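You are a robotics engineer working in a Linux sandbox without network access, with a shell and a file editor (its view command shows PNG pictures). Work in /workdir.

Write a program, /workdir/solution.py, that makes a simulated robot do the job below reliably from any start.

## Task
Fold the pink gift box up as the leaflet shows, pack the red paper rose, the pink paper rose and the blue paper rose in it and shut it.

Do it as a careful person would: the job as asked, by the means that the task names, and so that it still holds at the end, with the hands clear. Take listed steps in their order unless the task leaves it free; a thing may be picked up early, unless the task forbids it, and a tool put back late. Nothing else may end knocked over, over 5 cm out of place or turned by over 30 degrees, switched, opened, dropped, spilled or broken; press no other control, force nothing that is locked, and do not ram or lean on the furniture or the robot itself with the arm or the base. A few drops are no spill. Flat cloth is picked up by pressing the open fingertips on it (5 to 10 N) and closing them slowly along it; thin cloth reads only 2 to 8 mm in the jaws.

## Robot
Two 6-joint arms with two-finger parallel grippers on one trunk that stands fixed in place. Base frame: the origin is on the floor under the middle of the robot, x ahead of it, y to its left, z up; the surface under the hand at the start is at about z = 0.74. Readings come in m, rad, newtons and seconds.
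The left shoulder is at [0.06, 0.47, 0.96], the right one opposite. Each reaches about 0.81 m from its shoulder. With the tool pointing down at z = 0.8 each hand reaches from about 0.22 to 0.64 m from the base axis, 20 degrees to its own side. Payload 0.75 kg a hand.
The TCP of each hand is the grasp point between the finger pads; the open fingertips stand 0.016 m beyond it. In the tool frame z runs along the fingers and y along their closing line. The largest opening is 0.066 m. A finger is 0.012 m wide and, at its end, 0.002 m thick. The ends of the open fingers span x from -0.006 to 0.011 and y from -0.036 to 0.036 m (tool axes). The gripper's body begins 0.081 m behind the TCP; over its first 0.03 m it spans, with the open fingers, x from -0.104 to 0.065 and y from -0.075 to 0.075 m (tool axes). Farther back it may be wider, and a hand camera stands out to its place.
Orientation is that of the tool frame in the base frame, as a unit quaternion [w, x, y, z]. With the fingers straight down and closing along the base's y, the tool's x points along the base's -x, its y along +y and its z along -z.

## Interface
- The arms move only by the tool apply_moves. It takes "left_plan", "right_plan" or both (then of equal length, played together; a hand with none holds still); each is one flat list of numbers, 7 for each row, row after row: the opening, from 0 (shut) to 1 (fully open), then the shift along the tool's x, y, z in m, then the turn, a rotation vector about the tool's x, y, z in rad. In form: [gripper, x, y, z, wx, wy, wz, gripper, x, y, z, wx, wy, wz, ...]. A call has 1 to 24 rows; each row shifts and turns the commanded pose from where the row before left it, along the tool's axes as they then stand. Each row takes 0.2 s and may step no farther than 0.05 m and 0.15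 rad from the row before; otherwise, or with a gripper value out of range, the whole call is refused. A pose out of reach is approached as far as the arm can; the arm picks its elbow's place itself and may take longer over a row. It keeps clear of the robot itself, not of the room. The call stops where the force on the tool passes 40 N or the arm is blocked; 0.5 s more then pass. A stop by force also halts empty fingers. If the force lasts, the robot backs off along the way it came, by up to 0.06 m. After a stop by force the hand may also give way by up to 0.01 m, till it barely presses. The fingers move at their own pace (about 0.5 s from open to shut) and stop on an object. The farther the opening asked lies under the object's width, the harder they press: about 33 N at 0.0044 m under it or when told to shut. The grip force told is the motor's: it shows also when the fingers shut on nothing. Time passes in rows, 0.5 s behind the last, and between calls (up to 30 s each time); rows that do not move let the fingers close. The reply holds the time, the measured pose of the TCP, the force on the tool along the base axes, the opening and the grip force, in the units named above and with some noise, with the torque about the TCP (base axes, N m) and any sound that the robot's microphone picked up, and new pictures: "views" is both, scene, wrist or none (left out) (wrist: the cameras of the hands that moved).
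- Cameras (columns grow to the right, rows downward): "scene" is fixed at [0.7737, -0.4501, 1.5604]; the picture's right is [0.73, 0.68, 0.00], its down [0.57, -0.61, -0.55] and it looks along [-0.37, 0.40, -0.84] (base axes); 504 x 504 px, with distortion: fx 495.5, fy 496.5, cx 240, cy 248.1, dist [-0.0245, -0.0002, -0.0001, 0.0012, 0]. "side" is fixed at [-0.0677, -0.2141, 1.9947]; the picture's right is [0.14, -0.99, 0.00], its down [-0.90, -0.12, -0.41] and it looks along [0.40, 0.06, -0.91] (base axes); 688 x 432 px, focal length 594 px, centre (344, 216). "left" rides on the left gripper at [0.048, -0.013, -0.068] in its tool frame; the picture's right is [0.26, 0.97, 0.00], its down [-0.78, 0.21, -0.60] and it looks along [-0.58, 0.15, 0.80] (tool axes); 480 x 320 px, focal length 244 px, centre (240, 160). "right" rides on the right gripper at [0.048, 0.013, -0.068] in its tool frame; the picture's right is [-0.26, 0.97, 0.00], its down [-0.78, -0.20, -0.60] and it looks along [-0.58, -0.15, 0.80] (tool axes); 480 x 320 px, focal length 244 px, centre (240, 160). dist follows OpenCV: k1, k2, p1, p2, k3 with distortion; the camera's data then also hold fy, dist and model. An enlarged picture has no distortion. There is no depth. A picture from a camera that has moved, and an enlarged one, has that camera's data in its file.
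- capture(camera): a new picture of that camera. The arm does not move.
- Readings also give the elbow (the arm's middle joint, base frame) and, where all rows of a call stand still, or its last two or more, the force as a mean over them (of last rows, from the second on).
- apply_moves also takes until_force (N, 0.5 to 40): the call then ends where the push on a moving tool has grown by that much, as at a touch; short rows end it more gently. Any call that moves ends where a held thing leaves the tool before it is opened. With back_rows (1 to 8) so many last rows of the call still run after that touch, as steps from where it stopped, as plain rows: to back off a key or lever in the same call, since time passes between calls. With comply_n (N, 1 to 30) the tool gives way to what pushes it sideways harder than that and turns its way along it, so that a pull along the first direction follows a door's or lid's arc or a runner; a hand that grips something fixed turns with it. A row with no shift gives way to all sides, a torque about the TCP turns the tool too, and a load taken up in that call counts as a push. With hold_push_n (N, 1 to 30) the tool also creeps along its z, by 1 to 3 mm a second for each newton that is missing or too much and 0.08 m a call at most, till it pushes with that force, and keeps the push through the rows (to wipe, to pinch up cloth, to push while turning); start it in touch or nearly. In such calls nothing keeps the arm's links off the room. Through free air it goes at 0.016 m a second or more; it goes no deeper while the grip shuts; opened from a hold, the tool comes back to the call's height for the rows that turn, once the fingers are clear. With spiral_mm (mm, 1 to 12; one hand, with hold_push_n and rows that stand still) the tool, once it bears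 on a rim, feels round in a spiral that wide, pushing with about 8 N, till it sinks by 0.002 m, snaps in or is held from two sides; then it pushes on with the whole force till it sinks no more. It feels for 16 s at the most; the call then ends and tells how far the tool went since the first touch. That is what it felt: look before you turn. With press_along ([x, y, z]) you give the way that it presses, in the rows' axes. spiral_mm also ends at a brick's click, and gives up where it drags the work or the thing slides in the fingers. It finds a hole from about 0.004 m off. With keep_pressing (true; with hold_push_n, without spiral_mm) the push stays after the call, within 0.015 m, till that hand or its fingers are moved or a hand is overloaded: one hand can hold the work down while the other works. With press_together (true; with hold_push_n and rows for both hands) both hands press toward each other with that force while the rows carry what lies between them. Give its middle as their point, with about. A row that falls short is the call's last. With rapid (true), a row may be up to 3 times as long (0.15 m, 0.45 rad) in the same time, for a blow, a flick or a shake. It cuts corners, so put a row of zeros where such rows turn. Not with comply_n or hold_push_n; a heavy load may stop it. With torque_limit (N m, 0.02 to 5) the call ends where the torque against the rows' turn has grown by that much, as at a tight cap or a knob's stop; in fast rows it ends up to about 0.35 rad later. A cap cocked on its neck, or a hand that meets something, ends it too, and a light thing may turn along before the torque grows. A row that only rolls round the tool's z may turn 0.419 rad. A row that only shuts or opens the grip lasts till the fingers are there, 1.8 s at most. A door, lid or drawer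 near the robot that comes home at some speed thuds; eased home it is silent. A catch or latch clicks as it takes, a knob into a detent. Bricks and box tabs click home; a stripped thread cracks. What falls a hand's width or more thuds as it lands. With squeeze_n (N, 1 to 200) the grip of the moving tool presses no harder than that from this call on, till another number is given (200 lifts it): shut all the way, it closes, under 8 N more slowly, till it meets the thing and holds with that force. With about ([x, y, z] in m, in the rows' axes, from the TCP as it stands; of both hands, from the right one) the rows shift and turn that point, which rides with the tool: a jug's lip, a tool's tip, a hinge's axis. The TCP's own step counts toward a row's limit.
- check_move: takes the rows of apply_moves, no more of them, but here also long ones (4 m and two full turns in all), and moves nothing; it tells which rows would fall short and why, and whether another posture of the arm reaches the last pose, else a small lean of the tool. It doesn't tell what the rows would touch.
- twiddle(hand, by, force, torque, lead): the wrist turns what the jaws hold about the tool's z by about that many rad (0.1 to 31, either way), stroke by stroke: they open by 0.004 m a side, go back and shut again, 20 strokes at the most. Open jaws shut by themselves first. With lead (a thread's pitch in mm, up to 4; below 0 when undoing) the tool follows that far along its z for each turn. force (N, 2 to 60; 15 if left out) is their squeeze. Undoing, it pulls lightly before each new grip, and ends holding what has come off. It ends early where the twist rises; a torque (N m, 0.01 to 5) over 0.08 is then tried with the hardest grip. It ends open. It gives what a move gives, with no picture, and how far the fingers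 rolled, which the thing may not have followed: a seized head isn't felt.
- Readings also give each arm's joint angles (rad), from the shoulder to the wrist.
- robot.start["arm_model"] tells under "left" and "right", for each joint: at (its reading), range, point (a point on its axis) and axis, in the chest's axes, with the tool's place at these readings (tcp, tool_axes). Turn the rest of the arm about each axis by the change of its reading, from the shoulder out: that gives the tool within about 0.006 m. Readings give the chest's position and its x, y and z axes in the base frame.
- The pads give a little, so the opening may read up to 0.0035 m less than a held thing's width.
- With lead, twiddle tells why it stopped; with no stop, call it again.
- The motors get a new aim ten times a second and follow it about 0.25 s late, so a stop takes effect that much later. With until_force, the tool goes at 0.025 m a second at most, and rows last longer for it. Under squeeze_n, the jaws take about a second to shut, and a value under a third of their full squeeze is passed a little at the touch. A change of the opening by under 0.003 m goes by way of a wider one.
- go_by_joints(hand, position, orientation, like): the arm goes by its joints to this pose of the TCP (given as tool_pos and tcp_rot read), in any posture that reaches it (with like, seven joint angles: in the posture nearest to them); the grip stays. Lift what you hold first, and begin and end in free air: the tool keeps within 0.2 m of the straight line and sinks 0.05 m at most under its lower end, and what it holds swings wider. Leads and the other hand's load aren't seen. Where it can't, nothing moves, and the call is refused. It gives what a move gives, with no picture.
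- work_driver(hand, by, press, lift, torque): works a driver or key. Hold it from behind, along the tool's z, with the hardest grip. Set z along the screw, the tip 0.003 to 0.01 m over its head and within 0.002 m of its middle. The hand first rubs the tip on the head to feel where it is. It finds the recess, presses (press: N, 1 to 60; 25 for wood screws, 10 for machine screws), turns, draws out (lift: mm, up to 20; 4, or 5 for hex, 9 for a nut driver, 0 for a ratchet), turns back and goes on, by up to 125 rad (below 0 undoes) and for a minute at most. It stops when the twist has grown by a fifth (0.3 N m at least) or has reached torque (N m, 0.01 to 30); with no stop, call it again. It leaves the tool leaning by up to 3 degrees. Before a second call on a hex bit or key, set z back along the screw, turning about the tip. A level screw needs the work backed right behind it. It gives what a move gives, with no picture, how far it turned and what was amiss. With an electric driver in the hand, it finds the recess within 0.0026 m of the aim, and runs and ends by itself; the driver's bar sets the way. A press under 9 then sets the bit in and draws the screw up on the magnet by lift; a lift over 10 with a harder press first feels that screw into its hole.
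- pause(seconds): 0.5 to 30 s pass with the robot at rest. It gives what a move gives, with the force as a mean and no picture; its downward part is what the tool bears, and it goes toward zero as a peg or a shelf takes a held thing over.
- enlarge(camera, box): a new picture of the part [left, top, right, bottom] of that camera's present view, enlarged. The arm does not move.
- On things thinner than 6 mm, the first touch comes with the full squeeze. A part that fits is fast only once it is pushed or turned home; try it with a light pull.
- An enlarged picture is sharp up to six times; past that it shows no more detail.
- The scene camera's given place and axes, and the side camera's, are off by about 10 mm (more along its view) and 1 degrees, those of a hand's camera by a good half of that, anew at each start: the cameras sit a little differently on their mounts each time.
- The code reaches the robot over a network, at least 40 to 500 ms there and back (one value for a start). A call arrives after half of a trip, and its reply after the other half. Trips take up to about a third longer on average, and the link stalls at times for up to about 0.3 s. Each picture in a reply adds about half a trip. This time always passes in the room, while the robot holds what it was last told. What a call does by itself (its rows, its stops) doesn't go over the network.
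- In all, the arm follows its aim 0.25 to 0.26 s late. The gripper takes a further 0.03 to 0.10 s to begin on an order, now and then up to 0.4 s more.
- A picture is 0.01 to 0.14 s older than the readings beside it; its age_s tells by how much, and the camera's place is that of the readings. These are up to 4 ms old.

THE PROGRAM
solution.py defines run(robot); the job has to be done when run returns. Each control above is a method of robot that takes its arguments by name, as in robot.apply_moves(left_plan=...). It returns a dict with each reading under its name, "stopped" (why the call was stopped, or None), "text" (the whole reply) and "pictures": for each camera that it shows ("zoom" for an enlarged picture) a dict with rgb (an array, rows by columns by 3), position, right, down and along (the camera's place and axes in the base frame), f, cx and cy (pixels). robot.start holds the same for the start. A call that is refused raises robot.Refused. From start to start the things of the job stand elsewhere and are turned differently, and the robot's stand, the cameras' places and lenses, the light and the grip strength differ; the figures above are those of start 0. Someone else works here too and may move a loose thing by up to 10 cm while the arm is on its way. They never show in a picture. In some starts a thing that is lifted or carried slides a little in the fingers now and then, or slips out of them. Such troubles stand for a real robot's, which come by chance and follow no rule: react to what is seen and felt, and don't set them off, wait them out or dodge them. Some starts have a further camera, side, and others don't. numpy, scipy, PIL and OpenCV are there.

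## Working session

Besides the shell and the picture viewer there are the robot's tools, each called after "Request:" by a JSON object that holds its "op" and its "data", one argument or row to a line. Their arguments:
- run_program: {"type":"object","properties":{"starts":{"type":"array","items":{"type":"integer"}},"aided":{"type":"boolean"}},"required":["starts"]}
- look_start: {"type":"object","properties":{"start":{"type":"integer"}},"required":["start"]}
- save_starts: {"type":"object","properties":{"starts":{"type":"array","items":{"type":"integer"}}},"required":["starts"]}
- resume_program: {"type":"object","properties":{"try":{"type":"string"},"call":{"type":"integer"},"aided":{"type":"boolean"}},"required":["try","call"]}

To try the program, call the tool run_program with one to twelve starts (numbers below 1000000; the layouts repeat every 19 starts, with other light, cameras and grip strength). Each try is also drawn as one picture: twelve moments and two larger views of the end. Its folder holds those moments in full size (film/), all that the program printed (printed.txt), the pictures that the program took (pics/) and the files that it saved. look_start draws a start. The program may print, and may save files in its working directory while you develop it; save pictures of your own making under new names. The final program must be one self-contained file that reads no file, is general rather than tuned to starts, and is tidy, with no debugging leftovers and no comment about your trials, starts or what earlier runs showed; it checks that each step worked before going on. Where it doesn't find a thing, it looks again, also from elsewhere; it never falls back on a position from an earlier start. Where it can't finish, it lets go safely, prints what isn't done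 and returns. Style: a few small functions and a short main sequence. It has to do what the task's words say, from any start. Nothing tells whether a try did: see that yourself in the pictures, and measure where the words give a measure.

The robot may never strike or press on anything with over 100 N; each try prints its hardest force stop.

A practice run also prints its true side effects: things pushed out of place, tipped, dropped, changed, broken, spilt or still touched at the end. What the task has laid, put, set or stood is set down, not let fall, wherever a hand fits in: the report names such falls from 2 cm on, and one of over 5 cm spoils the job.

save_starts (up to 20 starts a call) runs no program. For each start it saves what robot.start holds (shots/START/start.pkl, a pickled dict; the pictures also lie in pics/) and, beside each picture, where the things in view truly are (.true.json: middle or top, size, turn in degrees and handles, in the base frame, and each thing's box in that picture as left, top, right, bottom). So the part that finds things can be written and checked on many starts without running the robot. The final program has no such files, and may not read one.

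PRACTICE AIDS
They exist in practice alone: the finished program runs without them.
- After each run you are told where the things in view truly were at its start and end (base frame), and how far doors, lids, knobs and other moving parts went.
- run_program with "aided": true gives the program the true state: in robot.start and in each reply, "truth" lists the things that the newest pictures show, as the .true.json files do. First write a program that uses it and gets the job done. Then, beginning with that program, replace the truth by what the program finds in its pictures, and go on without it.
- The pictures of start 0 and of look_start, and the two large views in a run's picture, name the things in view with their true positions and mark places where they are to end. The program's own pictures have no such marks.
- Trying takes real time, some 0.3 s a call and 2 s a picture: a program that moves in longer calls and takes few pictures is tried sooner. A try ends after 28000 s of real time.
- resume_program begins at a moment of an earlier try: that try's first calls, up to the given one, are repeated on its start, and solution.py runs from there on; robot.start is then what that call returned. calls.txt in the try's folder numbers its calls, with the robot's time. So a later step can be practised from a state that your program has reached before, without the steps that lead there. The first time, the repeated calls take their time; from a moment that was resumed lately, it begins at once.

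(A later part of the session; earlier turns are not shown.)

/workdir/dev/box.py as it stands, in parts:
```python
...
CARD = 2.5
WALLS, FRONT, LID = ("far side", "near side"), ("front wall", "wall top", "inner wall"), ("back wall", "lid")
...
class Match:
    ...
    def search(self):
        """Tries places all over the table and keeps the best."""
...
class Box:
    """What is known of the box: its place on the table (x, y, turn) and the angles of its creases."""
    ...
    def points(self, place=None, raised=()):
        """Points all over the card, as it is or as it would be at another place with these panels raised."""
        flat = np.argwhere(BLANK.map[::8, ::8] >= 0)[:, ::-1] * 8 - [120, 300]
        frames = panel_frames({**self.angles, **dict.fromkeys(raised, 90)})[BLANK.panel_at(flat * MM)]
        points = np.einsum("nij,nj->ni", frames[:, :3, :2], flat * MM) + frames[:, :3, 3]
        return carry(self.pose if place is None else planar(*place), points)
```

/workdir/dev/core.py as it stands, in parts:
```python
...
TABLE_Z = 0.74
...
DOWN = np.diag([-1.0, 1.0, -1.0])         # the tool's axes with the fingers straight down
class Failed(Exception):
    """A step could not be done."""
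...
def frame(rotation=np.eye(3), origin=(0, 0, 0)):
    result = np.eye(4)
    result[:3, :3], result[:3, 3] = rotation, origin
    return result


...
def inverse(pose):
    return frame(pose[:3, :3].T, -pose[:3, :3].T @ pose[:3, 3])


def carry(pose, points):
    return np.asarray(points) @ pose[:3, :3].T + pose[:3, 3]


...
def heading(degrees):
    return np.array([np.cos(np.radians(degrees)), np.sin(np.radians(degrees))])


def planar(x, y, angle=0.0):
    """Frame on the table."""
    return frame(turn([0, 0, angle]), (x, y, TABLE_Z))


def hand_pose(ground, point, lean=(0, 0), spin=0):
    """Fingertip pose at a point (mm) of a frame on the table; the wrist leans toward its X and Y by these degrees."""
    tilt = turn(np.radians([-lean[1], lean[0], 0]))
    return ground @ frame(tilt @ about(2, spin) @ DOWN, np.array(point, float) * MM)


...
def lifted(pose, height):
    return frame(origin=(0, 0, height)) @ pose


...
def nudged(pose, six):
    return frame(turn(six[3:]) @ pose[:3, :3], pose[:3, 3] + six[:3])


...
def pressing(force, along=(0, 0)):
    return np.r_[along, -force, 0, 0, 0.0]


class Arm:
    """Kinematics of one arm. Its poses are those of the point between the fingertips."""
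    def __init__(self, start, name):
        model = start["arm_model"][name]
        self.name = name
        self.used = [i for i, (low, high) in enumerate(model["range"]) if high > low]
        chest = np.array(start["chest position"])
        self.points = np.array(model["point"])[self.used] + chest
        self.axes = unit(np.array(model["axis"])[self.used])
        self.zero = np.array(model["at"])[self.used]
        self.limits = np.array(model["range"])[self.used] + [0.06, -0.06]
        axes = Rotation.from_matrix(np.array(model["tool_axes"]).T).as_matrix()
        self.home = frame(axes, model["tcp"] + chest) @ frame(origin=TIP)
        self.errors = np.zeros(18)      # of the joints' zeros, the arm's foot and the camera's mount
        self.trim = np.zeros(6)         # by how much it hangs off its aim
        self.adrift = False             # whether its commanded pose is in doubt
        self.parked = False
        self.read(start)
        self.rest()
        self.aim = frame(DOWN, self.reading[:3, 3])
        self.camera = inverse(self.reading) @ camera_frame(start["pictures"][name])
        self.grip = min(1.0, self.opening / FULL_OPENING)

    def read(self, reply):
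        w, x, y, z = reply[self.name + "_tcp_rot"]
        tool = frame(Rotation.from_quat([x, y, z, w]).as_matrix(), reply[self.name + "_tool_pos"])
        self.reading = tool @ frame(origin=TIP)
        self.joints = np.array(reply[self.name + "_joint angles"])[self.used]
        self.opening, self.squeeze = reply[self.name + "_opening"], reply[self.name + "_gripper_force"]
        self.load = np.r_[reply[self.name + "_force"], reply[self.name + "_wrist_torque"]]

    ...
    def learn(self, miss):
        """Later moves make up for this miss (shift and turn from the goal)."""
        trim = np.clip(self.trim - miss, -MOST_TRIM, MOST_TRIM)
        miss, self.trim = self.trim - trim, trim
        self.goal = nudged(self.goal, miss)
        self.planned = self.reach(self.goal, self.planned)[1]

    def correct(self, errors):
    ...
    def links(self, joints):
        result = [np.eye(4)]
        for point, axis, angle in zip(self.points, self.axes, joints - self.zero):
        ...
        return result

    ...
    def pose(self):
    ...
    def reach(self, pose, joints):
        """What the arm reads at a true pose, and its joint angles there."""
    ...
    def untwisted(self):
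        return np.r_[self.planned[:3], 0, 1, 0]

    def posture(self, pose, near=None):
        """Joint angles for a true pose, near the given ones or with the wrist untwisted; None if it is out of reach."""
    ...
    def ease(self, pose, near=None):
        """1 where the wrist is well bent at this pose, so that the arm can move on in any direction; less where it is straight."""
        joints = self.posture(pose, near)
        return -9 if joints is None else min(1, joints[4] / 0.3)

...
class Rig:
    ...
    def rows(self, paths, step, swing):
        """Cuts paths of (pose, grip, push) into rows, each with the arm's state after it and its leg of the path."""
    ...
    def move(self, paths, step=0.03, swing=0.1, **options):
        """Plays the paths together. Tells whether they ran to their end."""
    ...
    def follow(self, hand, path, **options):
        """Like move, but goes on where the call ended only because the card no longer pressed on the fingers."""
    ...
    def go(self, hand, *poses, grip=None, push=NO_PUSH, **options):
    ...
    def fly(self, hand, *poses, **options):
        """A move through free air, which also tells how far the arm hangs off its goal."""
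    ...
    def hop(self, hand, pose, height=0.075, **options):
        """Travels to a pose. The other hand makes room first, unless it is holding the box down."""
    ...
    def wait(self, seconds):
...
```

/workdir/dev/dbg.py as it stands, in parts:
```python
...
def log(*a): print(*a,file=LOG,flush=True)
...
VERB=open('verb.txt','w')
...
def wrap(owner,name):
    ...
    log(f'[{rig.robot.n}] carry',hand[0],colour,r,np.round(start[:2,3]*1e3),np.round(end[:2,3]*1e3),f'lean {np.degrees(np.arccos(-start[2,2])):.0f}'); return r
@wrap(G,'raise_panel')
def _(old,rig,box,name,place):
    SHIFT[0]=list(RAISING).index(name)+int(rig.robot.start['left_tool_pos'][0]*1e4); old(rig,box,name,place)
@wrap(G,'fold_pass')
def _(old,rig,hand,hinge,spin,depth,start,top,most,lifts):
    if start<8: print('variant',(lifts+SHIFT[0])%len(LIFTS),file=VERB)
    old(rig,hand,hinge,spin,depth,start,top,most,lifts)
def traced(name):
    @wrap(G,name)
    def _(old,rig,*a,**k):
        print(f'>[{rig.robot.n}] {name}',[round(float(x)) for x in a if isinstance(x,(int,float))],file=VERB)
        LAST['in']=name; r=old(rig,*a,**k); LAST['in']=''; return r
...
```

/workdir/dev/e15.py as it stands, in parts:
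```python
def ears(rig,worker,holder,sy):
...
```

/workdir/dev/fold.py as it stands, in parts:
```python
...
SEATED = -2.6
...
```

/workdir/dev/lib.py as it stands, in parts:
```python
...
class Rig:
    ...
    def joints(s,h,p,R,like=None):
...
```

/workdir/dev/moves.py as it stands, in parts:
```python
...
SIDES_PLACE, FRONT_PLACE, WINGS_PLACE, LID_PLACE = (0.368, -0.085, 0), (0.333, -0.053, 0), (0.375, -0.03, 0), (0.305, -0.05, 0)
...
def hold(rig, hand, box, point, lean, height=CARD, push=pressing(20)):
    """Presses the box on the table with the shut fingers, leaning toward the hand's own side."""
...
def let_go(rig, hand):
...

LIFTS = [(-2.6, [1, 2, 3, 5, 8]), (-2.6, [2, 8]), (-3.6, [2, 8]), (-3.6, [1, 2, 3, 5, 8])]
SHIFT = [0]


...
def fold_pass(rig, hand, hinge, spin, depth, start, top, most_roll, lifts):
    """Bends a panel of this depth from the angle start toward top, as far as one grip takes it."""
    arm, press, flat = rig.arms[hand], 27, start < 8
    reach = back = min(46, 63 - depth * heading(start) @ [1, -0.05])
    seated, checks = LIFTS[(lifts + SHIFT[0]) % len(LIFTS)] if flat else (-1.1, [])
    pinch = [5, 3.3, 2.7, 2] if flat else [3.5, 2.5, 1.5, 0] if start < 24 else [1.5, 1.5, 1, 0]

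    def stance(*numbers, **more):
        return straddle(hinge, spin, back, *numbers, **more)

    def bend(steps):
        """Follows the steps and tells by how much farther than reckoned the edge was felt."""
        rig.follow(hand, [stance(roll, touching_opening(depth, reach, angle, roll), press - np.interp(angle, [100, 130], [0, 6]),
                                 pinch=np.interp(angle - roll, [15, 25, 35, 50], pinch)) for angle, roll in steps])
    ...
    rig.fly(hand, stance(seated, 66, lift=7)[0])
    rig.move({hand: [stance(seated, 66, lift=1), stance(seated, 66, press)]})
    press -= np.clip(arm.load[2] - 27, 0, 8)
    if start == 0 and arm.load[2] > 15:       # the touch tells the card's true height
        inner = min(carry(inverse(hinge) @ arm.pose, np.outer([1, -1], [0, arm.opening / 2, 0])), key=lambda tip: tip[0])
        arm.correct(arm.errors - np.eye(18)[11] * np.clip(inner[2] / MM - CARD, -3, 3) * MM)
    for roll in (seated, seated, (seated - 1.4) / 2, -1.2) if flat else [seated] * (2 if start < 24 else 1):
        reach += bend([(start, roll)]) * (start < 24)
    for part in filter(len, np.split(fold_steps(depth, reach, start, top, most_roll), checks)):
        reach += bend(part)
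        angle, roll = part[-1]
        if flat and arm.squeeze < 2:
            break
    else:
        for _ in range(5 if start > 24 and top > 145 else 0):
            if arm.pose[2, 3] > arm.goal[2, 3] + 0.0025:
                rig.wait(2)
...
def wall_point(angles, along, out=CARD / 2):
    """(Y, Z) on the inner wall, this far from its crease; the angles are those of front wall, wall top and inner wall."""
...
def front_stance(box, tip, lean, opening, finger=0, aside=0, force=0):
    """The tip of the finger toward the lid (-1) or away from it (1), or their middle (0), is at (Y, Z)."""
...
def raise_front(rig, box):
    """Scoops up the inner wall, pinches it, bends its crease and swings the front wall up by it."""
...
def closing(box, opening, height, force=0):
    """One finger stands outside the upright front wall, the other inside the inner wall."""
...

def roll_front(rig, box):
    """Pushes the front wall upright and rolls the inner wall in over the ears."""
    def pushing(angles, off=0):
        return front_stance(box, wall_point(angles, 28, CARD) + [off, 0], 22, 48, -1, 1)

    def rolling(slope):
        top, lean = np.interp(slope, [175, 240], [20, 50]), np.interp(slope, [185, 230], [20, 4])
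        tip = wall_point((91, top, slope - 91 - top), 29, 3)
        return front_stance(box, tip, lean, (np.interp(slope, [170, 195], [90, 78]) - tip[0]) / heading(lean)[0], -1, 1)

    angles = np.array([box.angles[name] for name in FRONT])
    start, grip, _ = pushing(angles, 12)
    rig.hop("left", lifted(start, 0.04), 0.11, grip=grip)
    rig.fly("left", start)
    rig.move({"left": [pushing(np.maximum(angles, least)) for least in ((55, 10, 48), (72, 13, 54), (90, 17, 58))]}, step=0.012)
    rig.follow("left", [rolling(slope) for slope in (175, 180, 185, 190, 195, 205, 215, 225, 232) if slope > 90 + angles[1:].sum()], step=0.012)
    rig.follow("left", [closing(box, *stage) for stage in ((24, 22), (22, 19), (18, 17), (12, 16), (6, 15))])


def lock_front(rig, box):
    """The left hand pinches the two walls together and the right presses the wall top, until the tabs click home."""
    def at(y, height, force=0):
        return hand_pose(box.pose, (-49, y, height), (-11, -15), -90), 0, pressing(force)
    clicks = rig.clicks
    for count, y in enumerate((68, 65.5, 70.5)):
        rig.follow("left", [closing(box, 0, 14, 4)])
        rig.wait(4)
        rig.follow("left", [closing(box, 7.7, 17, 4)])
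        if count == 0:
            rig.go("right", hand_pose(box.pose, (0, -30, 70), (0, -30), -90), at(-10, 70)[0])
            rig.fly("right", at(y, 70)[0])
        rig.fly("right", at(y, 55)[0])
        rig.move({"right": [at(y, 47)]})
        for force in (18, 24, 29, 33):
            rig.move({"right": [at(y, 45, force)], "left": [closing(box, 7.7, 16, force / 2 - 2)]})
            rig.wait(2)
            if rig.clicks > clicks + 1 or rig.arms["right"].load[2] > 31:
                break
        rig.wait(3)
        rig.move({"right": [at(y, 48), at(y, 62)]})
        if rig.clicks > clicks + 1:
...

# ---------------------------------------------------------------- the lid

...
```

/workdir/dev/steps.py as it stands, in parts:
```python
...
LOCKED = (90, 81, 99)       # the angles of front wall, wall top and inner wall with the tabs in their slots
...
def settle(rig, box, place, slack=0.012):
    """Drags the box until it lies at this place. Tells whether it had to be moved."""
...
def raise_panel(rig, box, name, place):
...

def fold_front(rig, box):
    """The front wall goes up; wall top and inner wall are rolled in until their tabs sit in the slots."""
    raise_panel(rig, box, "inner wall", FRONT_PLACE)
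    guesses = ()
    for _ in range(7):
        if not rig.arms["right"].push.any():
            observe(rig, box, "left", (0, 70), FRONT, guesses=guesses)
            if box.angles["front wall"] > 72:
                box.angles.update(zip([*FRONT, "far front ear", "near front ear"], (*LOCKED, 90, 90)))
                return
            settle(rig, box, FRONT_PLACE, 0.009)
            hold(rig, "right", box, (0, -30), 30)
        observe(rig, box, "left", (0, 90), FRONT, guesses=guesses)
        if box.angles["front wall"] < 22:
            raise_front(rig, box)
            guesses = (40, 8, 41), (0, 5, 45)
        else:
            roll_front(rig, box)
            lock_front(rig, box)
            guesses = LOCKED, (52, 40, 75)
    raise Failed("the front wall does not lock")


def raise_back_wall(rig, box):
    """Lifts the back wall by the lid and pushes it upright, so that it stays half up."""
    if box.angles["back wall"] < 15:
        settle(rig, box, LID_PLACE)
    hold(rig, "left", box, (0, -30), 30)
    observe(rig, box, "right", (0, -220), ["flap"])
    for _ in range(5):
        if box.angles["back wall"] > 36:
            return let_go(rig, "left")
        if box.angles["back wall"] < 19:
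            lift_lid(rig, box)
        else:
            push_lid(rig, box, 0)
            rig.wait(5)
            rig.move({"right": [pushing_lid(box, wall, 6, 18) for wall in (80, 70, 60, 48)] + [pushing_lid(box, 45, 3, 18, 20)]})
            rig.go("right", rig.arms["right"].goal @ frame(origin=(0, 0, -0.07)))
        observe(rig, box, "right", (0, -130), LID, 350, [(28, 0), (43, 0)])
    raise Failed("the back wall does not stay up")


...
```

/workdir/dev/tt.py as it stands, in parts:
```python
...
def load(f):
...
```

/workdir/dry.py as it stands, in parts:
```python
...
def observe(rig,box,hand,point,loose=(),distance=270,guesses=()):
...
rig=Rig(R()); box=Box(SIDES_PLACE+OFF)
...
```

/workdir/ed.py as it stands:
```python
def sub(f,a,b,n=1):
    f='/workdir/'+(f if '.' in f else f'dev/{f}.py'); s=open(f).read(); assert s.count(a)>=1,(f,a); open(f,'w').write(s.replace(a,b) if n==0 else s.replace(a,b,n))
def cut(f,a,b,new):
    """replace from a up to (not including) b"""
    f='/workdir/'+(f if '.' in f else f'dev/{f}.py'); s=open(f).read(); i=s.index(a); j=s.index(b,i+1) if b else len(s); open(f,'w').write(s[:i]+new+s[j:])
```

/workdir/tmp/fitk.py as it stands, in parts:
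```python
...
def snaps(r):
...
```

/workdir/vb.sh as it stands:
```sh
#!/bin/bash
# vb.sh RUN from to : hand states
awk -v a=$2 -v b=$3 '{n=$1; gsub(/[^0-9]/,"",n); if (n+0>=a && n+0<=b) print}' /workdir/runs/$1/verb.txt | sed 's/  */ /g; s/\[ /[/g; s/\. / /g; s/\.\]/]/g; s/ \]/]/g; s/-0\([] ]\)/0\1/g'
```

```bash
cd /workdir; awk '/lock the front/,/1285. EXC/' runs/076_start12/log.txt | cut -c1-150 | sed 's/the force on the tool passed its limit//' | sed -n '7,22p'; grep -n "roll_front\|lock_front" runs/076_start12/verb.txt | head -4
```

```text
[763] see#79 r mf0.1 at [338. -45.  -1.] err [2.  1.4 0.5] 
[771] see#80 l mf0.2 at [341. -43.  -0.] err [3.2 0.9 0.9] fw=2/0 wt=1/1 iw=13/18
[786] see#81 l mf0.2 at [339. -40.   1.] err [ 2.3 -0.   0.5] fw=43/43 wt=5/-0 iw=40/43
[850] see#82 l mf0.1 at [339. -24.   2.] err [ 2.6 -1.1  0.7] fw=51/52 wt=37/36 iw=74/73
[870] see#83 r mf0.6 at [327. -51.   1.] err [0.8 1.5 0.3] 
[878] see#84 l mf0.2 at [329. -48.   1.] err [1.3 1.4 0. ] fw=49/46 wt=30/36 iw=81/73
[942] see#85 l mf0.1 at [332. -48.   1.] err [ 3.9 -0.6  0.9] fw=53/52 wt=12/16 iw=80/73
[952] see#86 l mf0.2 at [330. -44.   0.] err [1.  0.9 0.3] fw=55/52 wt=-0/16 iw=88/73
[1016] see#87 l mf0.1 at [329. -30.   2.] err [ 3.6 -2.   0.8] fw=50/52 wt=36/34 iw=74/73
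[1036] see#88 r mf1.1 at [330. -49.   1.] err [2.9 4.2 0.3] 
[1044] see#89 l mf0.2 at [334. -46.   1.] err [3.4 1.5 0.1] fw=47/42 wt=34/34 iw=75/73
[1108] see#90 l mf0.1 at [328. -32.   2.] err [ 1.2 -2.6  0.4] fw=50/52 wt=37/34 iw=74/73
[1128] see#91 r mf1.9 at [332. -51.   2.] err [2.7 2.3 0.6] 
[1136] see#92 l mf0.2 at [331. -53.   1.] err [ 1.4 -0.5  0.1] fw=46/44 wt=28/34 iw=81/73
[1200] see#93 l mf0.1 at [332. -43.   3.] err [ 2.3 -1.4  0.7] fw=51/52 wt=15/14 iw=81/78
[1220] see#94 r mf2.0 at [329. -53.   1.] err [2.6 2.  0.6] 
424:>[786] roll_front []
431:>[792] lock_front []
501:>[878] roll_front []
508:>[884] lock_front []
```

```bash
cd /workdir; python3 - <<'E'
exec(open('/workdir/dev/tt.py').read())
np.set_printoptions(precision=3)
d=load('runs/076_start16/snaps.pkl')[-1]; arm=Arm.__new__(Arm); vars(arm).update(d['arms']['left'])
print(arm.limits.T); print('planned',arm.planned,'joints',arm.joints,arm.goal[:3,3],arm.pose[:3,3],arm.parked,arm.adrift,arm.trim)
box=Box(0); vars(box).update(d['extra']['box'])
spot=carry(box.pose,[0,.025,0])
for h in (55,80,130,190,240):
    p=hand_pose(planar(*spot[:2]),(0,0,h),(0,20),90); print(h,arm.posture(p),arm.posture(p,arm.planned))
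print(arm.posture(frame(DOWN,(.3,.3,.98))))
E
./vb.sh 076_start12 786 850 | cut -c1-190 | awk 'NR<=24'
```

```text
[[-2.994 -1.755  0.095 -2.994 -1.773 -2.994]
 [ 2.994  1.162  3.047  2.994  2.139  2.994]]
planned [0.923 1.019 0.176 0.192 1.707 2.569] joints [0.925 0.949 0.361 0.187 1.604 2.548] [ 0.393 -0.051  0.975] [ 0.393 -0.05   0.961] False False [ 0.001 -0.001  0.012 -0.025 -0.023  0.006]
55 None None
80 None None
130 None None
190 [0.924 0.824 0.713 0.192 1.338 2.495] None
240 None None
None
>[786] roll_front []
[787] l:[35.8 154.5 170.3] m[-2 3 2] F[-5 4 1] op47.6,0N | [337 -40 0]
[788] l:[37 149.9 94.8] m[-1 -1 0] F[1 0 2] op47.6,0N | [337 -40 0]
[789] l:[38 150.3 54.4] m[0 -1 0] F[0 -1 2] op47.6,0N | [337 -40 0]
[790] l:[38.2 73.3 47.9] m[0 3 -4] F[-5 6 3] op48.1,0N | FF=90 NF=90 fw=90 wt=5 iw=76 [337 -40 0]
[791] l:[39.2 66 26.7] m[1 2 0] F[-5 7 4] op25.7,1N | fw=88 wt=10 iw=128 [337 -40 0]
[792] l:[37.9 69.5 19.4] m[0 -4 4] F[7 -11 3] op15.4,26N | fw=91 wt=27 iw=134 [337 -40 0]
>[792] lock_front []
[793] l:[37.9 70 18.9] m[0 -3 5] F[-1 -2 8] op13.7,20N | wt=33 iw=132 [337 -40 0]
[794] w l:[37.9 72.6 17.2] m[0 -1 3] F[1 -2 8] op8.2,33N | Fs=90 wt=57 iw=122 [337 -40 0]
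[795] l:[37.6 72.9 17.2] m[0 -1 0] F[5 -10 1] op9.5,7N | iw=121 [337 -40 0]
[796] r:[-51 -9.1 66.6] m[-2 1 -3] F[-3 -4 1] op0.0,25N | NB=86 wt=59 [336 -39 0]
[797] r:[-47.3 68.5 66.3] m[2 0 -4] F[-1 -4 1] op0.0,25N | iw=120 [336 -39 0]
[798] r:[-48.4 69.5 57.2] m[1 1 2] F[0 1 2] op0.0,25N | [336 -39 0]
[799] r:[-49.8 67 45.7] m[-1 -1 -1] F[1 1 3] op0.0,25N | [336 -39 0]
[800] r:[-52.8 59.2 30.7] m[-4 -9 -14] F[-1 -3 1] op0.0,25N l:[36.2 76.3 16.4] m[-2 3 0] F[-1 1 8] op8.8,5N | wt=60 bw=-1 [337 -38 1]
[801] w r:[-53.2 58.4 29.8] m[-4 -10 -15] F[-1 -2 2] op0.0,26N l:[36.3 76.2 16.3] m[-2 3 0] F[-2 2 9] op8.8,5N | [337 -38 1]
[802] r:[-53.3 55.7 23.2] m[-4 -12 -22] F[0 1 2] op0.0,26N l:[36.1 76.5 15.5] m[-2 3 -1] F[-3 3 10] op8.9,6N | [337 -38 1]
[803] w r:[-53.3 55 22.3] m[-4 -13 -23] F[-1 0 2] op0.0,25N l:[36.1 76.6 14.7] m[-2 3 -1] F[-3 2 8] op8.8,5N | [337 -37 1]
[804] r:[-52.3 52.8 20.1] m[-3 -15 -25] F[2 0 4] op0.0,25N l:[36.2 76.2 14.3] m[-2 3 -2] F[0 -2 11] op9.0,6N | [337 -38 1]
[805] w r:[-52 52 19.5] m[-3 -16 -26] F[2 1 6] op0.0,25N l:[36.3 76.1 13.2] m[-2 3 -3] F[1 -2 10] op9.1,6N | [337 -38 1]
[806] r:[-49.8 49.5 16.5] m[-1 -19 -28] F[2 1 8] op0.0,25N l:[36 76.4 12.1] m[-2 3 -4] F[-2 0 10] op9.5,7N | [337 -37 1]
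[807] w r:[-49.8 49.2 16.2] m[-1 -19 -29] F[3 1 8] op0.0,25N l:[35.7 76.5 11.2] m[-2 3 -5] F[0 -1 10] op9.2,6N | [337 -37 1]
[808] w r:[-49.6 48.8 15.7] m[-1 -19 -29] F[4 2 7] op0.0,26N l:[35.5 76.5 10.9] m[-2 3 -5] F[-1 -2 10] op9.2,6N | [337 -37 1]
```

```bash
cd /workdir; cat > tmp/lock.py <<'E'
import re,sys,glob,numpy as np
num=r'\[\s*(\S+)\s+(\S+)\s+(\S+?)\s*\]'
for d in sorted(glob.glob(f'/workdir/runs/{sys.argv[1]}*')):
    L=open(d+'/verb.txt').read().split('\n'); clicks={int(n)+0:t.count('click') for n,t in re.findall(r'call (\d+) SOUND(.*)',open(d+'/log.txt').read())}
    ang={}; on=False; out=[]; last=None
    for l in L:
        if l.startswith('>'):
            if on: print(d.split('/')[-1],n0,' | '.join(out))
            on='lock_front' in l; out=[]; n0=l.split()[0]; last=None; continue
        for k,v in re.findall(r'(\w\w)=(-?\d+)',l): ang[k]=int(v)
        if not on or 'anchor' in l or not l: continue
        n=int(re.match(r'\[(\d+)',l)[1]); m=re.search(' r:'+num+r' m'+num+' F'+num,l)
        if not m: continue
        p=np.array(list(map(float,m.groups())))
        if ' l:' in l and last is not None and ' l:' not in last[1] and ' w ' not in l: out.append(f'y{last[0][1]:.1f} wt{ang["wt"]}'); base=out[-1]
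        if ' l:' in l: out[-1]=base+f'>y{p[1]:.0f} z{p[2]:.0f} F{p[8]:.0f} wt{ang["wt"]}'
        if n in clicks: base+='*'*clicks[n]; out[-1]+='*'*clicks[n]
        last=(p,l)
E
python3 tmp/lock.py 076 | sed 's/076_start//' ; python3 tmp/lock.py 075 | sed 's/075_start//'; python3 - <<'E'
exec(open('/workdir/dev/tt.py').read())
d=load('runs/076_start16/snaps.pkl')[-1]; arm=Arm.__new__(Arm); vars(arm).update(d['arms']['left'])
for e in (.1,.15,.2,.25,.3,.35,.4,.5,.6,.8):
    q=np.array([.9,.9,e,0,1,0]); l=arm.links(q); print(e,round(np.linalg.norm(carry(l[4],arm.points[4])-carry(l[1],arm.points[1])),4),end='; ')
E
```

```text
11 >[722] y68.0 wt61**>y66 z42 F25 wt84
12 >[792] y67.0 wt60>y49 z16 F7 wt60 | y64.1 wt61>y52 z20 F7 wt60 | y70.4 wt60>y72 z45 F26 wt64
12 >[884] y68.4 wt7>y68 z43 F26 wt8 | y66.0 wt8>y64 z42 F21 wt9 | y71.6 wt9>y70 z43 F22 wt10
12 >[958] y67.9 wt58>y49 z18 F6 wt60 | y63.5 wt62>y49 z16 F4 wt61 | y69.5 wt62>y56 z19 F5 wt61
12 >[1050] y68.6 wt59>y49 z18 F5 wt60 | y63.9 wt62>y43 z15 F5 wt62 | y69.4 wt62>y52 z17 F3 wt62
12 >[1142] y68.3 wt9>y65 z41 F25 wt6 | y63.2 wt5>y52 z21 F6 wt7 | y70.8 wt8>y57 z23 F6 wt8
12 >[1234] y67.0 wt-1>y48 z17 F4 wt59 | y64.9 wt59>y48 z17 F5 wt59 | y71.2 wt60>y52 z15 F3 wt60
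12 >[1341] y66.0 wt1>y62 z39 F23 wt0 | y63.2 wt56>y50 z18 F6 wt59 | y70.4 wt61>y54 z16 F4 wt61
12 >[1433] y68.8 wt4>y66 z42 F25 wt4 | y64.1 wt1>y49 z20 F5 wt8 | y71.6 wt8>y55 z18 F5 wt8
12 >[1525] y68.5 wt2>y52 z20 F5 wt7 | y64.6 wt8>y51 z21 F6 wt8 | y70.4 wt9>y58 z20 F6 wt9
12 >[1617] y67.8 wt8>y67 z44 F27 wt9 | y64.2 wt9>y63 z42 F22 wt6 | y71.0 wt6>y67 z42 F24 wt4
12 >[1691] y68.3 wt6>y68 z44 F26 wt7 | y63.5 wt7>y63 z41 F24 wt5 | y70.3 wt4>y69 z38 F19 wt1
12 >[1783] y65.3 wt58>y48 z16 F4 wt60 | y65.1 wt61>y48 z20 F6 wt60 | y71.8 wt61>y73 z46 F25 wt63
12 >[1875] y70.0 wt4>y66 z41 F24 wt2 | y64.4 wt0>y44 z16 F5 wt6 | y71.2 wt6>y56 z21 F5 wt8
12 >[1984] y68.5 wt2>y68 z42 F23 wt4 | y65.7 wt-1>y50 z17 F3 wt59 | y70.6 wt59>y52 z16 F6 wt59
12 >[2076] y67.1 wt3>y63 z38 F20 wt2 | y63.6 wt0>y49 z19 F6 wt7 | y71.0 wt7>y54 z19 F5 wt7
12 >[2168] y67.9 wt6>y68 z44 F25 wt7 | y64.4 wt7>y64 z42 F26 wt7 | y69.4 wt8>y70 z43 F25 wt6
12 >[2260] y66.4 wt-2>y48 z14 F4 wt54 | y64.1 wt60>y49 z15 F0 wt60 | y70.5 wt60>y53 z17 F4 wt60
12 >[2352] y67.8 wt7>y65 z41 F23 wt4 | y64.9 wt2>y48 z20 F6 wt2 | y71.4 wt6>y55 z18 F5 wt6
12 >[2444] y68.4 wt2>y65 z40 F24 wt0 | y63.9 wt56>y46 z17 F6 wt60 | y71.1 wt60**>y70 z43 F24 wt80
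14 >[732] y69.4 wt60**>y68 z44 F24 wt90
15 >[680] y67.8 wt62**>y66 z43 F16 wt80
17 >[698] y68.1 wt66**>y66 z42 F24 wt95
18 >[746] y66.4 wt60**>y65 z41 F24 wt94
23 >[874] y67.2 wt60>y49 z16 F5 wt60 | y62.8 wt61>y48 z18 F6 wt61 | y70.8 wt61>y52 z17 F6 wt61
23 >[966] y69.1 wt64**>y55 z23 F5 wt82
3 >[732] y71.0 wt66**>y70 z46 F18 wt84
32 >[814] y66.9 wt60>y49 z18 F8 wt60 | y65.0 wt60>y49 z18 F6 wt60 | y71.7 wt61**>y72 z45 F21 wt80
7 >[700] y66.8 wt57>y53 z20 F8 wt60 | y64.1 wt60>y47 z18 F6 wt60 | y71.0 wt60**>y71 z42 F21 wt81
8 >[762] y70.2 wt60>y69 z44 F24 wt85**
8 >[805] y67.9 wt84>y50 z18 F6 wt84 | y64.8 wt84>y47 z17 F6 wt84 | y71.8 wt84>y72 z43 F25 wt91
0 >[1024] y68.0 wt68**>y68 z43 F16 wt84
1 >[681] y68.8 wt68**>y68 z44 F22 wt88
10 >[620] y68.2 wt60**>y66 z43 F24 wt91
17 >[1147] y69.0 wt62**>y67 z43 F23 wt95
2 >[798] y68.2 wt69**>y68 z43 F26 wt94
4 >[847] y67.3 wt60**>y65 z42 F17 wt84
5 >[663] y68.7 wt62**>y68 z43 F25 wt95
6 >[726] y66.7 wt59>y48 z15 F5 wt60 | y66.0 wt60>y46 z17 F5 wt60 | y71.0 wt60>y55 z16 F4 wt60
6 >[818] y71.0 wt62**>y70 z45 F17 wt82
9 >[864] y67.2 wt66**>y67 z43 F17 wt83
0.1 0.6052; 0.15 0.6057; 0.2 0.6059; 0.25 0.6056; 0.3 0.6051; 0.35 0.6041; 0.4 0.6027; 0.5 0.5989; 0.6 0.5935; 0.8 0.5784; 
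```

```bash
cd /workdir; cat > tmp/lock2.py <<'E'
import re,sys,glob,numpy as np
num=r'\[\s*(\S+)\s+(\S+)\s+(\S+?)\s*\]'
run,a,b=sys.argv[1],int(sys.argv[2]),int(sys.argv[3]); ang={}; s=''
for l in open(f'/workdir/runs/{run}/verb.txt'):
    for k,v in re.findall(r'(\w\w)=(-?\d+)',l): ang[k]=int(v)
    m=re.match(r'\[(\d+)',l)
    if not m or not a<=int(m[1])<=b or ' w ' in l: continue
    r=re.search(' r:'+num+r' m'+num+' F'+num,l)
    if not r: continue
    p=list(map(float,r.groups())); by=float(re.findall(num,l)[-1][1])
    if p[2]>52:
        if s: print(run[9:],s,f'by{by:.0f}'); s=''
        continue
    s+=f'({p[1]:.0f},{p[2]:.0f} F{p[7]:.0f},{p[8]:.0f} {ang["wt"]}/{ang["iw"]}) '
E
python3 tmp/lock2.py 076_start12 792 850;  python3 tmp/lock2.py 076_start12 1783 1845; python3 tmp/lock2.py 076_start12 2460 2504; python3 tmp/lock2.py 076_start23 874 990; python3 tmp/lock2.py 076_start32 814 870;  python3 tmp/lock2.py 076_start18 746 770; python3 tmp/lock2.py 076_start3 732 756; grep "see#.* l .*fw=4[0-9]" runs/076_start{12,23,32,18,3,11,14}/log.txt | grep "iw=../4" | cut -c10-120
```

```text
12 (67,46 F1,3 59/120) (59,31 F-3,1 60/120) (56,23 F1,2 60/120) (53,20 F0,4 60/120) (50,16 F1,8 60/120)  by-37
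12 (64,45 F-5,2 61/119) (63,35 F1,1 61/119) (57,27 F1,2 61/119) (55,24 F0,4 61/119) (53,21 F-0,7 60/119)  by-36
12 (70,46 F-4,2 60/118) (72,45 F1,12 60/118) (72,45 F-1,16 61/118) (72,45 F-5,21 61/118) (72,45 F-4,24 62/117)  by-35
12 (65,46 F1,2 57/121) (59,32 F0,0 58/121) (54,24 F0,2 58/121) (51,20 F2,3 60/120) (48,17 F0,5 60/120)  by-48
12 (65,47 F0,3 61/120) (59,34 F1,2 61/120) (53,26 F1,2 61/120) (50,23 F1,4 61/120) (48,20 F-0,6 61/120)  by-47
12 (72,48 F-5,3 61/120) (73,47 F-2,14 61/118) (73,47 F-1,17 61/118) (73,47 F2,24 62/118) (74,47 F2,26 62/117)  by-45
12 (64,46 F-3,1 56/123) (58,34 F1,1 56/121) (53,25 F-1,0 58/121) (50,20 F0,2 60/120) (46,18 F4,5 60/120)  by-43
12 (71,47 F-6,2 60/120) (72,45 F1,11 60/119) (72,45 F-0,16 62/118) (71,45 F2,20 67/113) (70,43 F-0,22 80/100)  by-42
23 (67,47 F1,1 58/120) (61,33 F1,2 60/120) (56,25 F1,1 60/120) (53,20 F-1,4 60/120) (49,16 F-3,6 60/120)  by-42
23 (63,44 F-4,1 61/120) (59,34 F0,1 61/120) (54,25 F-0,3 61/120) (51,22 F2,4 61/120) (49,19 F4,5 61/120)  by-40
23 (71,48 F1,2 61/118) (63,34 F1,2 61/118) (60,27 F1,2 61/118) (56,22 F1,4 61/118) (52,18 F-2,7 61/118)  by-40
23 (-165,9 F-3,3 35/71) (-162,5 F-4,8 35/71) (-193,5 F8,16 35/72)  by-53
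23 (-29,9 F-3,2 35/70) (-27,5 F-5,16 35/70)  by-45
23 (69,47 F-0,3 60/119) (68,45 F3,12 64/116) (67,44 F2,14 71/109) (67,43 F2,18 80/100)  by-45
32 (67,48 F1,3 60/120) (60,32 F0,2 60/120) (56,25 F2,3 60/120) (53,23 F4,6 60/120) (49,19 F-1,8 60/120)  by-45
32 (65,45 F-5,1 60/120) (61,34 F1,2 60/120) (56,26 F0,2 60/120) (51,22 F-2,4 60/120) (49,20 F-1,6 60/120)  by-45
32 (69,52 F-5,2 60/120) (72,48 F-6,4 60/120) (72,47 F-5,14 61/118) (73,47 F-2,19 61/118) (72,46 F-2,20 69/111)  by-44
18 (66,46 F-1,2 60/119) (67,45 F-1,13 60/119) (67,44 F-2,16 62/118) (66,44 F2,20 66/114) (65,42 F2,22 89/91)  by-45
3 (71,48 F-0,4 58/121) (71,48 F0,14 66/114) (70,46 F-2,21 81/100)  by-39
start12/log.txt:[786] see#81 l mf0.2 at [339. -40.   1.] err [ 2.3 -0.   0.5] fw=43/43 wt=5/-0 iw=40/43
start23/log.txt:[868] see#83 l mf0.2 at [335. -45.  -0.] err [ 4.9  0.2 -0.2] fw=42/44 wt=7/-0 iw=38/43
start32/log.txt:[808] see#81 l mf0.2 at [340. -47.   2.] err [-5.2  0.1  0.7] fw=40/42 wt=16/-1 iw=31/46
start18/log.txt:[740] see#84 l mf0.2 at [334. -46.  -0.] err [ 4.3  0.4 -0. ] fw=42/42 wt=-2/-0 iw=48/44
start3/log.txt:[726] see#77 l mf0.2 at [339. -44.  -0.] err [ 9.7 -5.1 -0.2] fw=42/42 wt=7/2 iw=38/42
start11/log.txt:[716] see#75 l mf0.2 at [333. -48.   1.] err [-2.6  1.   0.1] fw=40/42 wt=7/-0 iw=42/45
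```

```bash
cd /workdir; ./vb.sh 076_start12 878 887 | cut -c1-150; ./vb.sh 076_start12 952 961 | cut -c1-150; ./vb.sh 076_start12 1136 1145 | cut -c1-150; echo; ./vb.sh 076_start23 868 875 | cut -c1-150; grep -B1 -A4 "805\]\|79[0-9]\] see" runs/076_start8/log.txt | cut -c1-150 | head -12
```

```text
>[878] roll_front []
[879] l:[37.5 116.6 166.6] m[-1 2 -5] F[-5 5 0] op48.1,0N | [328 -49 1]
[880] l:[36.5 113.2 85.4] m[-1 -2 2] F[-1 -1 3] op48.1,0N | [328 -49 1]
[881] l:[36.1 116.7 43.7] m[-2 2 0] F[2 -1 2] op48.1,0N | [328 -49 1]
[882] l:[38.4 71.5 33.5] m[0 3 0] F[-5 6 2] op48.1,0N | FF=88 fw=64 wt=41 iw=82 [328 -49 1]
[883] l:[39.9 68.7 28] m[2 4 1] F[-8 10 6] op41.1,32N | fw=70 wt=6 iw=115 [328 -49 1]
[884] l:[40.3 69.3 27.4] m[2 -4 12] F[1 -2 12] op40.8,31N | wt=7 [329 -49 1]
>[884] lock_front []
[885] l:[40.2 69.3 27.3] m[2 -4 13] F[1 -1 19] op40.8,31N | fw=69 [329 -49 1]
[886] w l:[40.4 69.4 27.3] m[2 -4 13] F[-1 -1 17] op40.8,32N | [329 -49 0]
[887] l:[40.3 69.6 27.3] m[2 -4 10] F[2 -3 7] op40.9,31N | [329 -49 0]
>[952] roll_front []
[953] l:[35.3 120.3 170] m[-3 2 -4] F[-5 4 0] op47.7,0N | [330 -44 0]
[954] l:[38.8 116.5 93.5] m[1 -2 2] F[1 0 1] op47.7,0N | [330 -44 0]
[955] l:[37.2 119 52.8] m[-1 1 1] F[2 -2 3] op47.7,0N | [330 -44 0]
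[956] l:[36.5 73.7 33.7] m[-1 5 -3] F[-4 5 3] op47.7,0N | Fs=90 FF=89 fw=73 wt=31 iw=88 [330 -44 0]
[957] l:[39 66.9 25.5] m[1 3 -2] F[-1 3 4] op25.7,2N | fw=86 wt=35 iw=108 [330 -44 0]
[958] l:[39.6 72.3 16.8] m[2 -1 2] F[5 -7 1] op10.5,23N | FF=90 NF=90 fw=91 wt=47 iw=127 [330 -44 0]
>[958] lock_front []
[959] l:[39.2 73.1 16.5] m[1 0 2] F[0 0 4] op8.6,33N | wt=54 iw=124 [330 -44 0]
[960] w l:[39 73.6 16.2] m[1 0 2] F[0 0 5] op8.3,33N | wt=58 iw=122 [330 -44 0]
[961] l:[37.9 74.3 16.2] m[0 1 -1] F[5 -6 0] op9.1,7N | iw=120 [330 -43 1]
>[1136] roll_front []
[1137] l:[40 119.7 168.1] m[2 2 -3] F[-4 4 0] op47.8,0N | [330 -52 1]
[1138] l:[34.9 115.1 88.5] m[-3 -3 5] F[2 0 2] op47.8,0N | [330 -52 1]
[1139] l:[36.3 118.3 43.7] m[-2 0 0] F[0 0 2] op47.8,0N | [330 -52 1]
[1140] l:[39.3 70.1 30.2] m[1 2 -4] F[-4 6 2] op48.0,1N | Ns=90 FF=88 fw=61 iw=79 [330 -52 1]
[1141] l:[41 68.7 24.7] m[3 4 -2] F[-7 12 6] op40.2,32N | NF=89 fw=72 wt=7 iw=111 [331 -52 1]
[1142] l:[41.7 70 21.6] m[4 -3 6] F[5 -8 6] op39.0,29N | fw=70 wt=9 iw=114 [331 -52 1]
>[1142] lock_front []
[1143] l:[41.7 69.9 21.5] m[4 -4 8] F[4 -7 12] op39.0,29N | [331 -52 1]
[1144] w l:[41.7 70.1 21.5] m[4 -3 8] F[3 -5 13] op39.0,29N | [331 -52 1]
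[1145] l:[41 70.4 21.7] m[3 -3 4] F[0 -3 4] op39.0,29N | [331 -52 1]

>[868] roll_front []
[869] l:[37.7 153.9 168.4] m[0 3 -1] F[-4 4 0] op47.6,0N | [330 -45 0]
[870] l:[36 148.6 94.3] m[-2 -2 0] F[2 -1 3] op47.6,0N | [330 -45 0]
[871] l:[36.6 151.2 54.7] m[-1 0 1] F[0 0 2] op47.6,0N | [330 -45 0]
[872] l:[39 74 49.6] m[1 4 -2] F[-5 6 3] op48.0,0N | FF=90 NF=90 fw=89 wt=5 iw=74 [330 -45 0]
[873] l:[40.2 65.2 27.7] m[2 1 1] F[-5 5 3] op27.9,2N | wt=10 iw=125 [330 -45 0]
[874] l:[39.7 70 25.1] m[2 -4 10] F[2 -2 9] op15.4,24N | fw=91 wt=30 iw=127 [330 -45 0]
>[874] lock_front []
[875] l:[39.9 73 22.9] m[2 -1 9] F[-8 10 16] op9.3,32N | wt=50 iw=125 [330 -45 0]
   call 778 SOUND ['heard: click, click']
[790] see#79 l mf1.4 at [337. -56.   0.] err [ 1.4 -9.7  0.4] fw=68/89 wt=26/84 iw=86/95
[800] see#80 l mf0.2 at [338. -45.  -0.] err [ 1.4 -0.  -0. ] fw=88/89 wt=52/84 iw=94/95
[863] see#81 l mf0.1 at [339. -38.   0.] err [0.4 2.6 0.1] fw=89/89 wt=44/90 iw=85/89
== [863] 1843s raise the far wing | Fs=89 Ns=92 FF=90 NF=90 FB=87 NB=85 fw=89 wt=90 iw=89 [339. -41.   0.]
[869] see#82 r mf0.1 at [336. -36.   0.] err [-3.1  4.5  0.4] Fw=2/1
```

```bash
cd /workdir; cat > tmp/var.py <<'E'
import re,sys,glob,numpy as np,collections
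res=collections.defaultdict(list)
for d in sorted(glob.glob(f'/workdir/runs/{sys.argv[1]}_start*')):
    ang={}; cur=None; var=None; rows=[]
    for l in open(d+'/verb.txt'):
        if l.startswith('variant'):
            if cur and not cur['n']: cur['v']=int(l.split()[1])
            else: var=int(l.split()[1])
            continue
        if l.startswith('>'):
            cur=None
            m=re.match(r'>\[(\d+)\] fold_pass \[(-?\d+), (\d+), (\d+), (\d+), (\d+)',l)
            if m and int(m[4])<8:
                k={('90','43'):'Fs',('-90','43'):'Ns',('90','44'):'iw',('-90','34'):'Nw'}.get((m[2],m[3])) or ('Fw' if m[5]=='170' else 'fl')
                cur=dict(k=k,v=var,a0=ang.get(k,0),top=0,n=0); rows.append(cur)
            continue
        for k,v in re.findall(r'(\w\w)=(-?\d+)',l): ang[k]=int(v)
        if cur: cur['end']=ang.get(cur['k'],0); cur['n']+=1
    for r in rows:
        if r['a0']<3: res[r['k'],r['v']].append(r['end'])
for k in 'Fs Ns iw Fw Nw fl'.split(): print(k,' | '.join(f"v{v} {sorted(res[k,v])}" for v in range(4)))
for v in range(4): a=np.concatenate([res[k,v] for k in 'Fs Ns Fw Nw fl'.split()]); print(v,len(a),a.mean().round(1),(a<6).mean().round(2))
E
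python3 tmp/var.py 076
```

```text
Fs v0 [0, 2, 4, 11, 16] | v1 [8, 9, 10, 11, 12, 12] | v2 [] | v3 [13, 21, 22]
Ns v0 [4, 11, 12] | v1 [0, 0, 11, 11, 17] | v2 [11, 11, 18, 23, 24, 24] | v3 []
iw v0 [] | v1 [4, 6, 6] | v2 [4, 4, 4, 6, 7] | v3 [4, 5, 8]
Fw v0 [0, 28, 31] | v1 [28] | v2 [11, 12, 20] | v3 [3, 11, 11, 19, 30]
Nw v0 [0, 1, 9, 32, 33] | v1 [0, 1, 9, 12, 20] | v2 [29, 31] | v3 [28, 28, 28]
fl v0 [29, 30, 33] | v1 [13, 30, 36, 36, 36] | v2 [20, 21, 25] | v3 []
0 19 15.1 0.37
1 22 14.6 0.18
2 14 20.0 0.0
3 11 19.5 0.09
```

```bash
cd /workdir; cat > tmp/e.py <<'E'
exec(open('/workdir/ed.py').read())
sub('moves','''LIFTS = [(-2.6, [1, 2, 3, 5, 8]), (-2.6, [2, 8]), (-3.6, [2, 8]), (-3.6, [1, 2, 3, 5, 8])]
SHIFT = [0]
''','''SEATED = -3.6, -4.4, -2.8       # rolls at which the outer fingertip stands on the table, tried in turn
''')
sub('moves','''    seated, checks = LIFTS[(lifts + SHIFT[0]) % len(LIFTS)] if flat else (-1.1, [])
''','''    seated = SEATED[lifts % len(SEATED)] if flat else -1.1
''')
sub('moves','most_roll), checks)):','most_roll), [2, 8] if flat else [])):')
cut('dbg',"@wrap(G,'raise_panel')","def traced(name):","""@wrap(G,'fold_pass')
def _(old,rig,hand,hinge,spin,depth,start,top,most,lifts):
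    if start<8: print('variant',lifts%3,file=VERB)
    old(rig,hand,hinge,spin,depth,start,top,most,lifts)
""")
# elbow
sub('core','''        self.limits = np.array(model["range"])[self.used] + [0.06, -0.06]
''','''        self.limits = np.array(model["range"])[self.used] + [0.06, -0.06]
        self.limits[2, 0] = 0.3         # the elbow stays bent
''')
sub('core','''        self.goal = nudged(self.goal, miss)
        self.planned = self.reach(self.goal, self.planned)[1]
''','''        with suppress(Failed):
            self.goal, self.planned = nudged(self.goal, miss), self.reach(nudged(self.goal, miss), self.planned)[1]
''')
sub('core','return np.r_[self.planned[:3], 0, 1, 0]','return np.r_[self.planned[:2], max(0.7, self.planned[2]), 0, 1, 0]')
sub('core','''"""1 where the wrist is well bent at this pose, so that the arm can move on in any direction; less where it is straight."""''','''"""1 where wrist and elbow are well bent at this pose, so that the arm can move on in any direction; else less."""''')
sub('core','min(1, joints[4] / 0.3)','min(1, joints[4] / 0.3, joints[2] / 0.6)')
cut('steps','def fold_front(','def raise_back_wall','''def fold_front(rig, box):
    """The front wall goes up; wall top and inner wall are rolled in until their tabs sit in the slots."""
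    raise_panel(rig, box, "inner wall", FRONT_PLACE)
    guesses = ()
    for _ in range(14):
        observe(rig, box, "left", (0, 80), FRONT, guesses=guesses)
        holding = rig.arms["right"].push.any()
        if box.angles["front wall"] > 72:
            box.angles.update(zip([*FRONT, "far front ear", "near front ear"], (*LOCKED, 90, 90)))
            return holding and let_go(rig, "right")
        if not holding:
            settle(rig, box, FRONT_PLACE, 0.009)
            hold(rig, "right", box, (0, -30), 30)
        elif box.angles["front wall"] < 22:
            raise_front(rig, box)
            guesses = (40, 8, 41), (0, 5, 45)
        else:
            if roll_front(rig, box):
                lock_front(rig, box)
            release_front(rig, box)
            guesses = LOCKED, (52, 36, 75), (52, 12, 75)
    raise Failed("the front wall does not lock")


''')
cut('moves','def roll_front(','# ---------------------------------------------------------------- the lid','''def roll_front(rig, box):
    """Pushes the front wall upright and rolls the inner wall in over the ears. Tells whether the two lie together."""
    def pushing(angles, off=0):
        """The inner finger pushes the inner wall."""
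        lean = np.interp(angles[0], [45, 90], [9, 22])
        return front_stance(box, wall_point(angles, 28, CARD) + [off, 0], lean, 48, -1, 1)

    def shoving(y, height, lean=22, opening=66):
        """The outer finger pushes the front wall."""
        return front_stance(box, np.array([y, height]), lean, opening, 1, 1)

    def rolling(slope):
        top, lean = np.interp(slope, [175, 240], [20, 50]), np.interp(slope, [185, 230], [20, 4])
        tip = wall_point((91, top, slope - 91 - top), 29, 3)
        outer = 78 if curled else np.interp(slope, [170, 195], [90, 78])
        return front_stance(box, tip, lean, (outer - tip[0]) / heading(lean)[0], -1, 1)

    angles = np.array([box.angles[name] for name in FRONT])
    curled = angles[1:].sum() > 76
    if curled:
        path = [shoving(121, 24), shoving(78, 24), shoving(78, 38, 26), shoving(78, 38, 26, 46)]
    else:
        path = [pushing(angles, 12)] + [pushing(np.maximum(angles, least)) for least in ((55, 10, 48), (72, 13, 54), (90, 17, 58))]
    start, grip, _ = path[0]
    rig.hop("left", lifted(start, 0.045), 0.11, grip=grip)
    rig.fly("left", start)
    rig.move({"left": path[1:]}, step=0.012)
    rig.follow("left", [rolling(slope) for slope in (175, 180, 185, 190, 195, 205, 215, 225, 232) if slope > 75 + angles[1:].sum()], step=0.012)
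    rig.follow("left", [closing(box, *stage) for stage in ((24, 22), (22, 19), (18, 17), (12, 16), (6, 15))])
    return rig.arms["left"].opening < 0.024


def lock_front(rig, box):
    """The left hand pinches the two walls together. The right presses their top, ever farther in, until the tabs click home."""
    def at(y, height, force=0):
        return hand_pose(box.pose, (-49, y, height), (-11, -15), -90), 0, pressing(force)
    right, clicks, y = rig.arms["right"], rig.clicks, 71.5
    rig.go("right", hand_pose(box.pose, (0, -30, 70), (0, -30), -90), at(-10, 70)[0])
    rig.fly("right", at(y, 70)[0])
    for count in range(7):
        rig.follow("left", [closing(box, 0, 14, 4)])
        rig.wait(2 if count else 4)
        rig.follow("left", [closing(box, 7.7, 17, 4)])
        rig.fly("right", at(y, 55)[0])
        rig.move({"right": [at(y, 47)]})
        for force in (18, 24, 29, 34, 38):
            rig.move({"right": [at(y, 45, force)], "left": [closing(box, 7.7, 16, min(force / 2 - 2, 14))]})
            missed = right.pose[2, 3] < TABLE_Z + 0.037
            if not missed:
                rig.wait(2)
            if missed or rig.clicks > clicks + 1 or right.load[2] > 30:
                break
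        rig.wait(0.5 if missed else 3)
        inside = carry(inverse(box.pose), right.pose[:3, 3])[1] < 0.073
        rig.move({"right": [at(y, 48), at(y, 62)]})
        if rig.clicks > clicks + 1:
            break
        y += 3 if missed and inside else -1.7
    rig.move({"right": [at(y, 70), at(-40, 80)]})


def release_front(rig, box):
    clear = frame(origin=box.pose[:3, 1] * 0.008) @ rig.arms["left"].pose
    rig.go("left", clear, grip=1)
    rig.wait(1.5)
    rig.go("left", lifted(clear, 0.07))


''')
E
python3 tmp/e.py; python3 dry.py | grep -i "fail\|roll\|reach\|lock"; sed -n '60,200p' dry.py
```

```text
('hands', 'inner_wall') -15 inner_wall lock_front right [284.  34.  45.] z[ 0.2  0.3 -0.9] x[-0.   1.   0.3] g0.0
    except Failed as e: print('FAILED',STEP,e)
    len(sys.argv)>1 or print(name,round(rig.robot.t-t),end='; ')
for h in HANDS: STEP[0]='park'; rig.park(h)
for n in ('far side','near side'): do(n,raise_panel,n,SIDES_PLACE)
for e in ('back','front'): do(e+' ears',fold_ears,e)
do('inner wall',fold_front)
for n in ('far wing','near wing','flap'): do(n,raise_panel,n,WINGS_PLACE)
do('back wall',raise_back_wall); do('shut',shut_lid); print()
for k,(d,s) in worst.items():
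    if d<(.03 if len(sys.argv)<2 else .012) and (len(sys.argv)<2 or k=='q5'): print(k,round(d*1e3),s)
```

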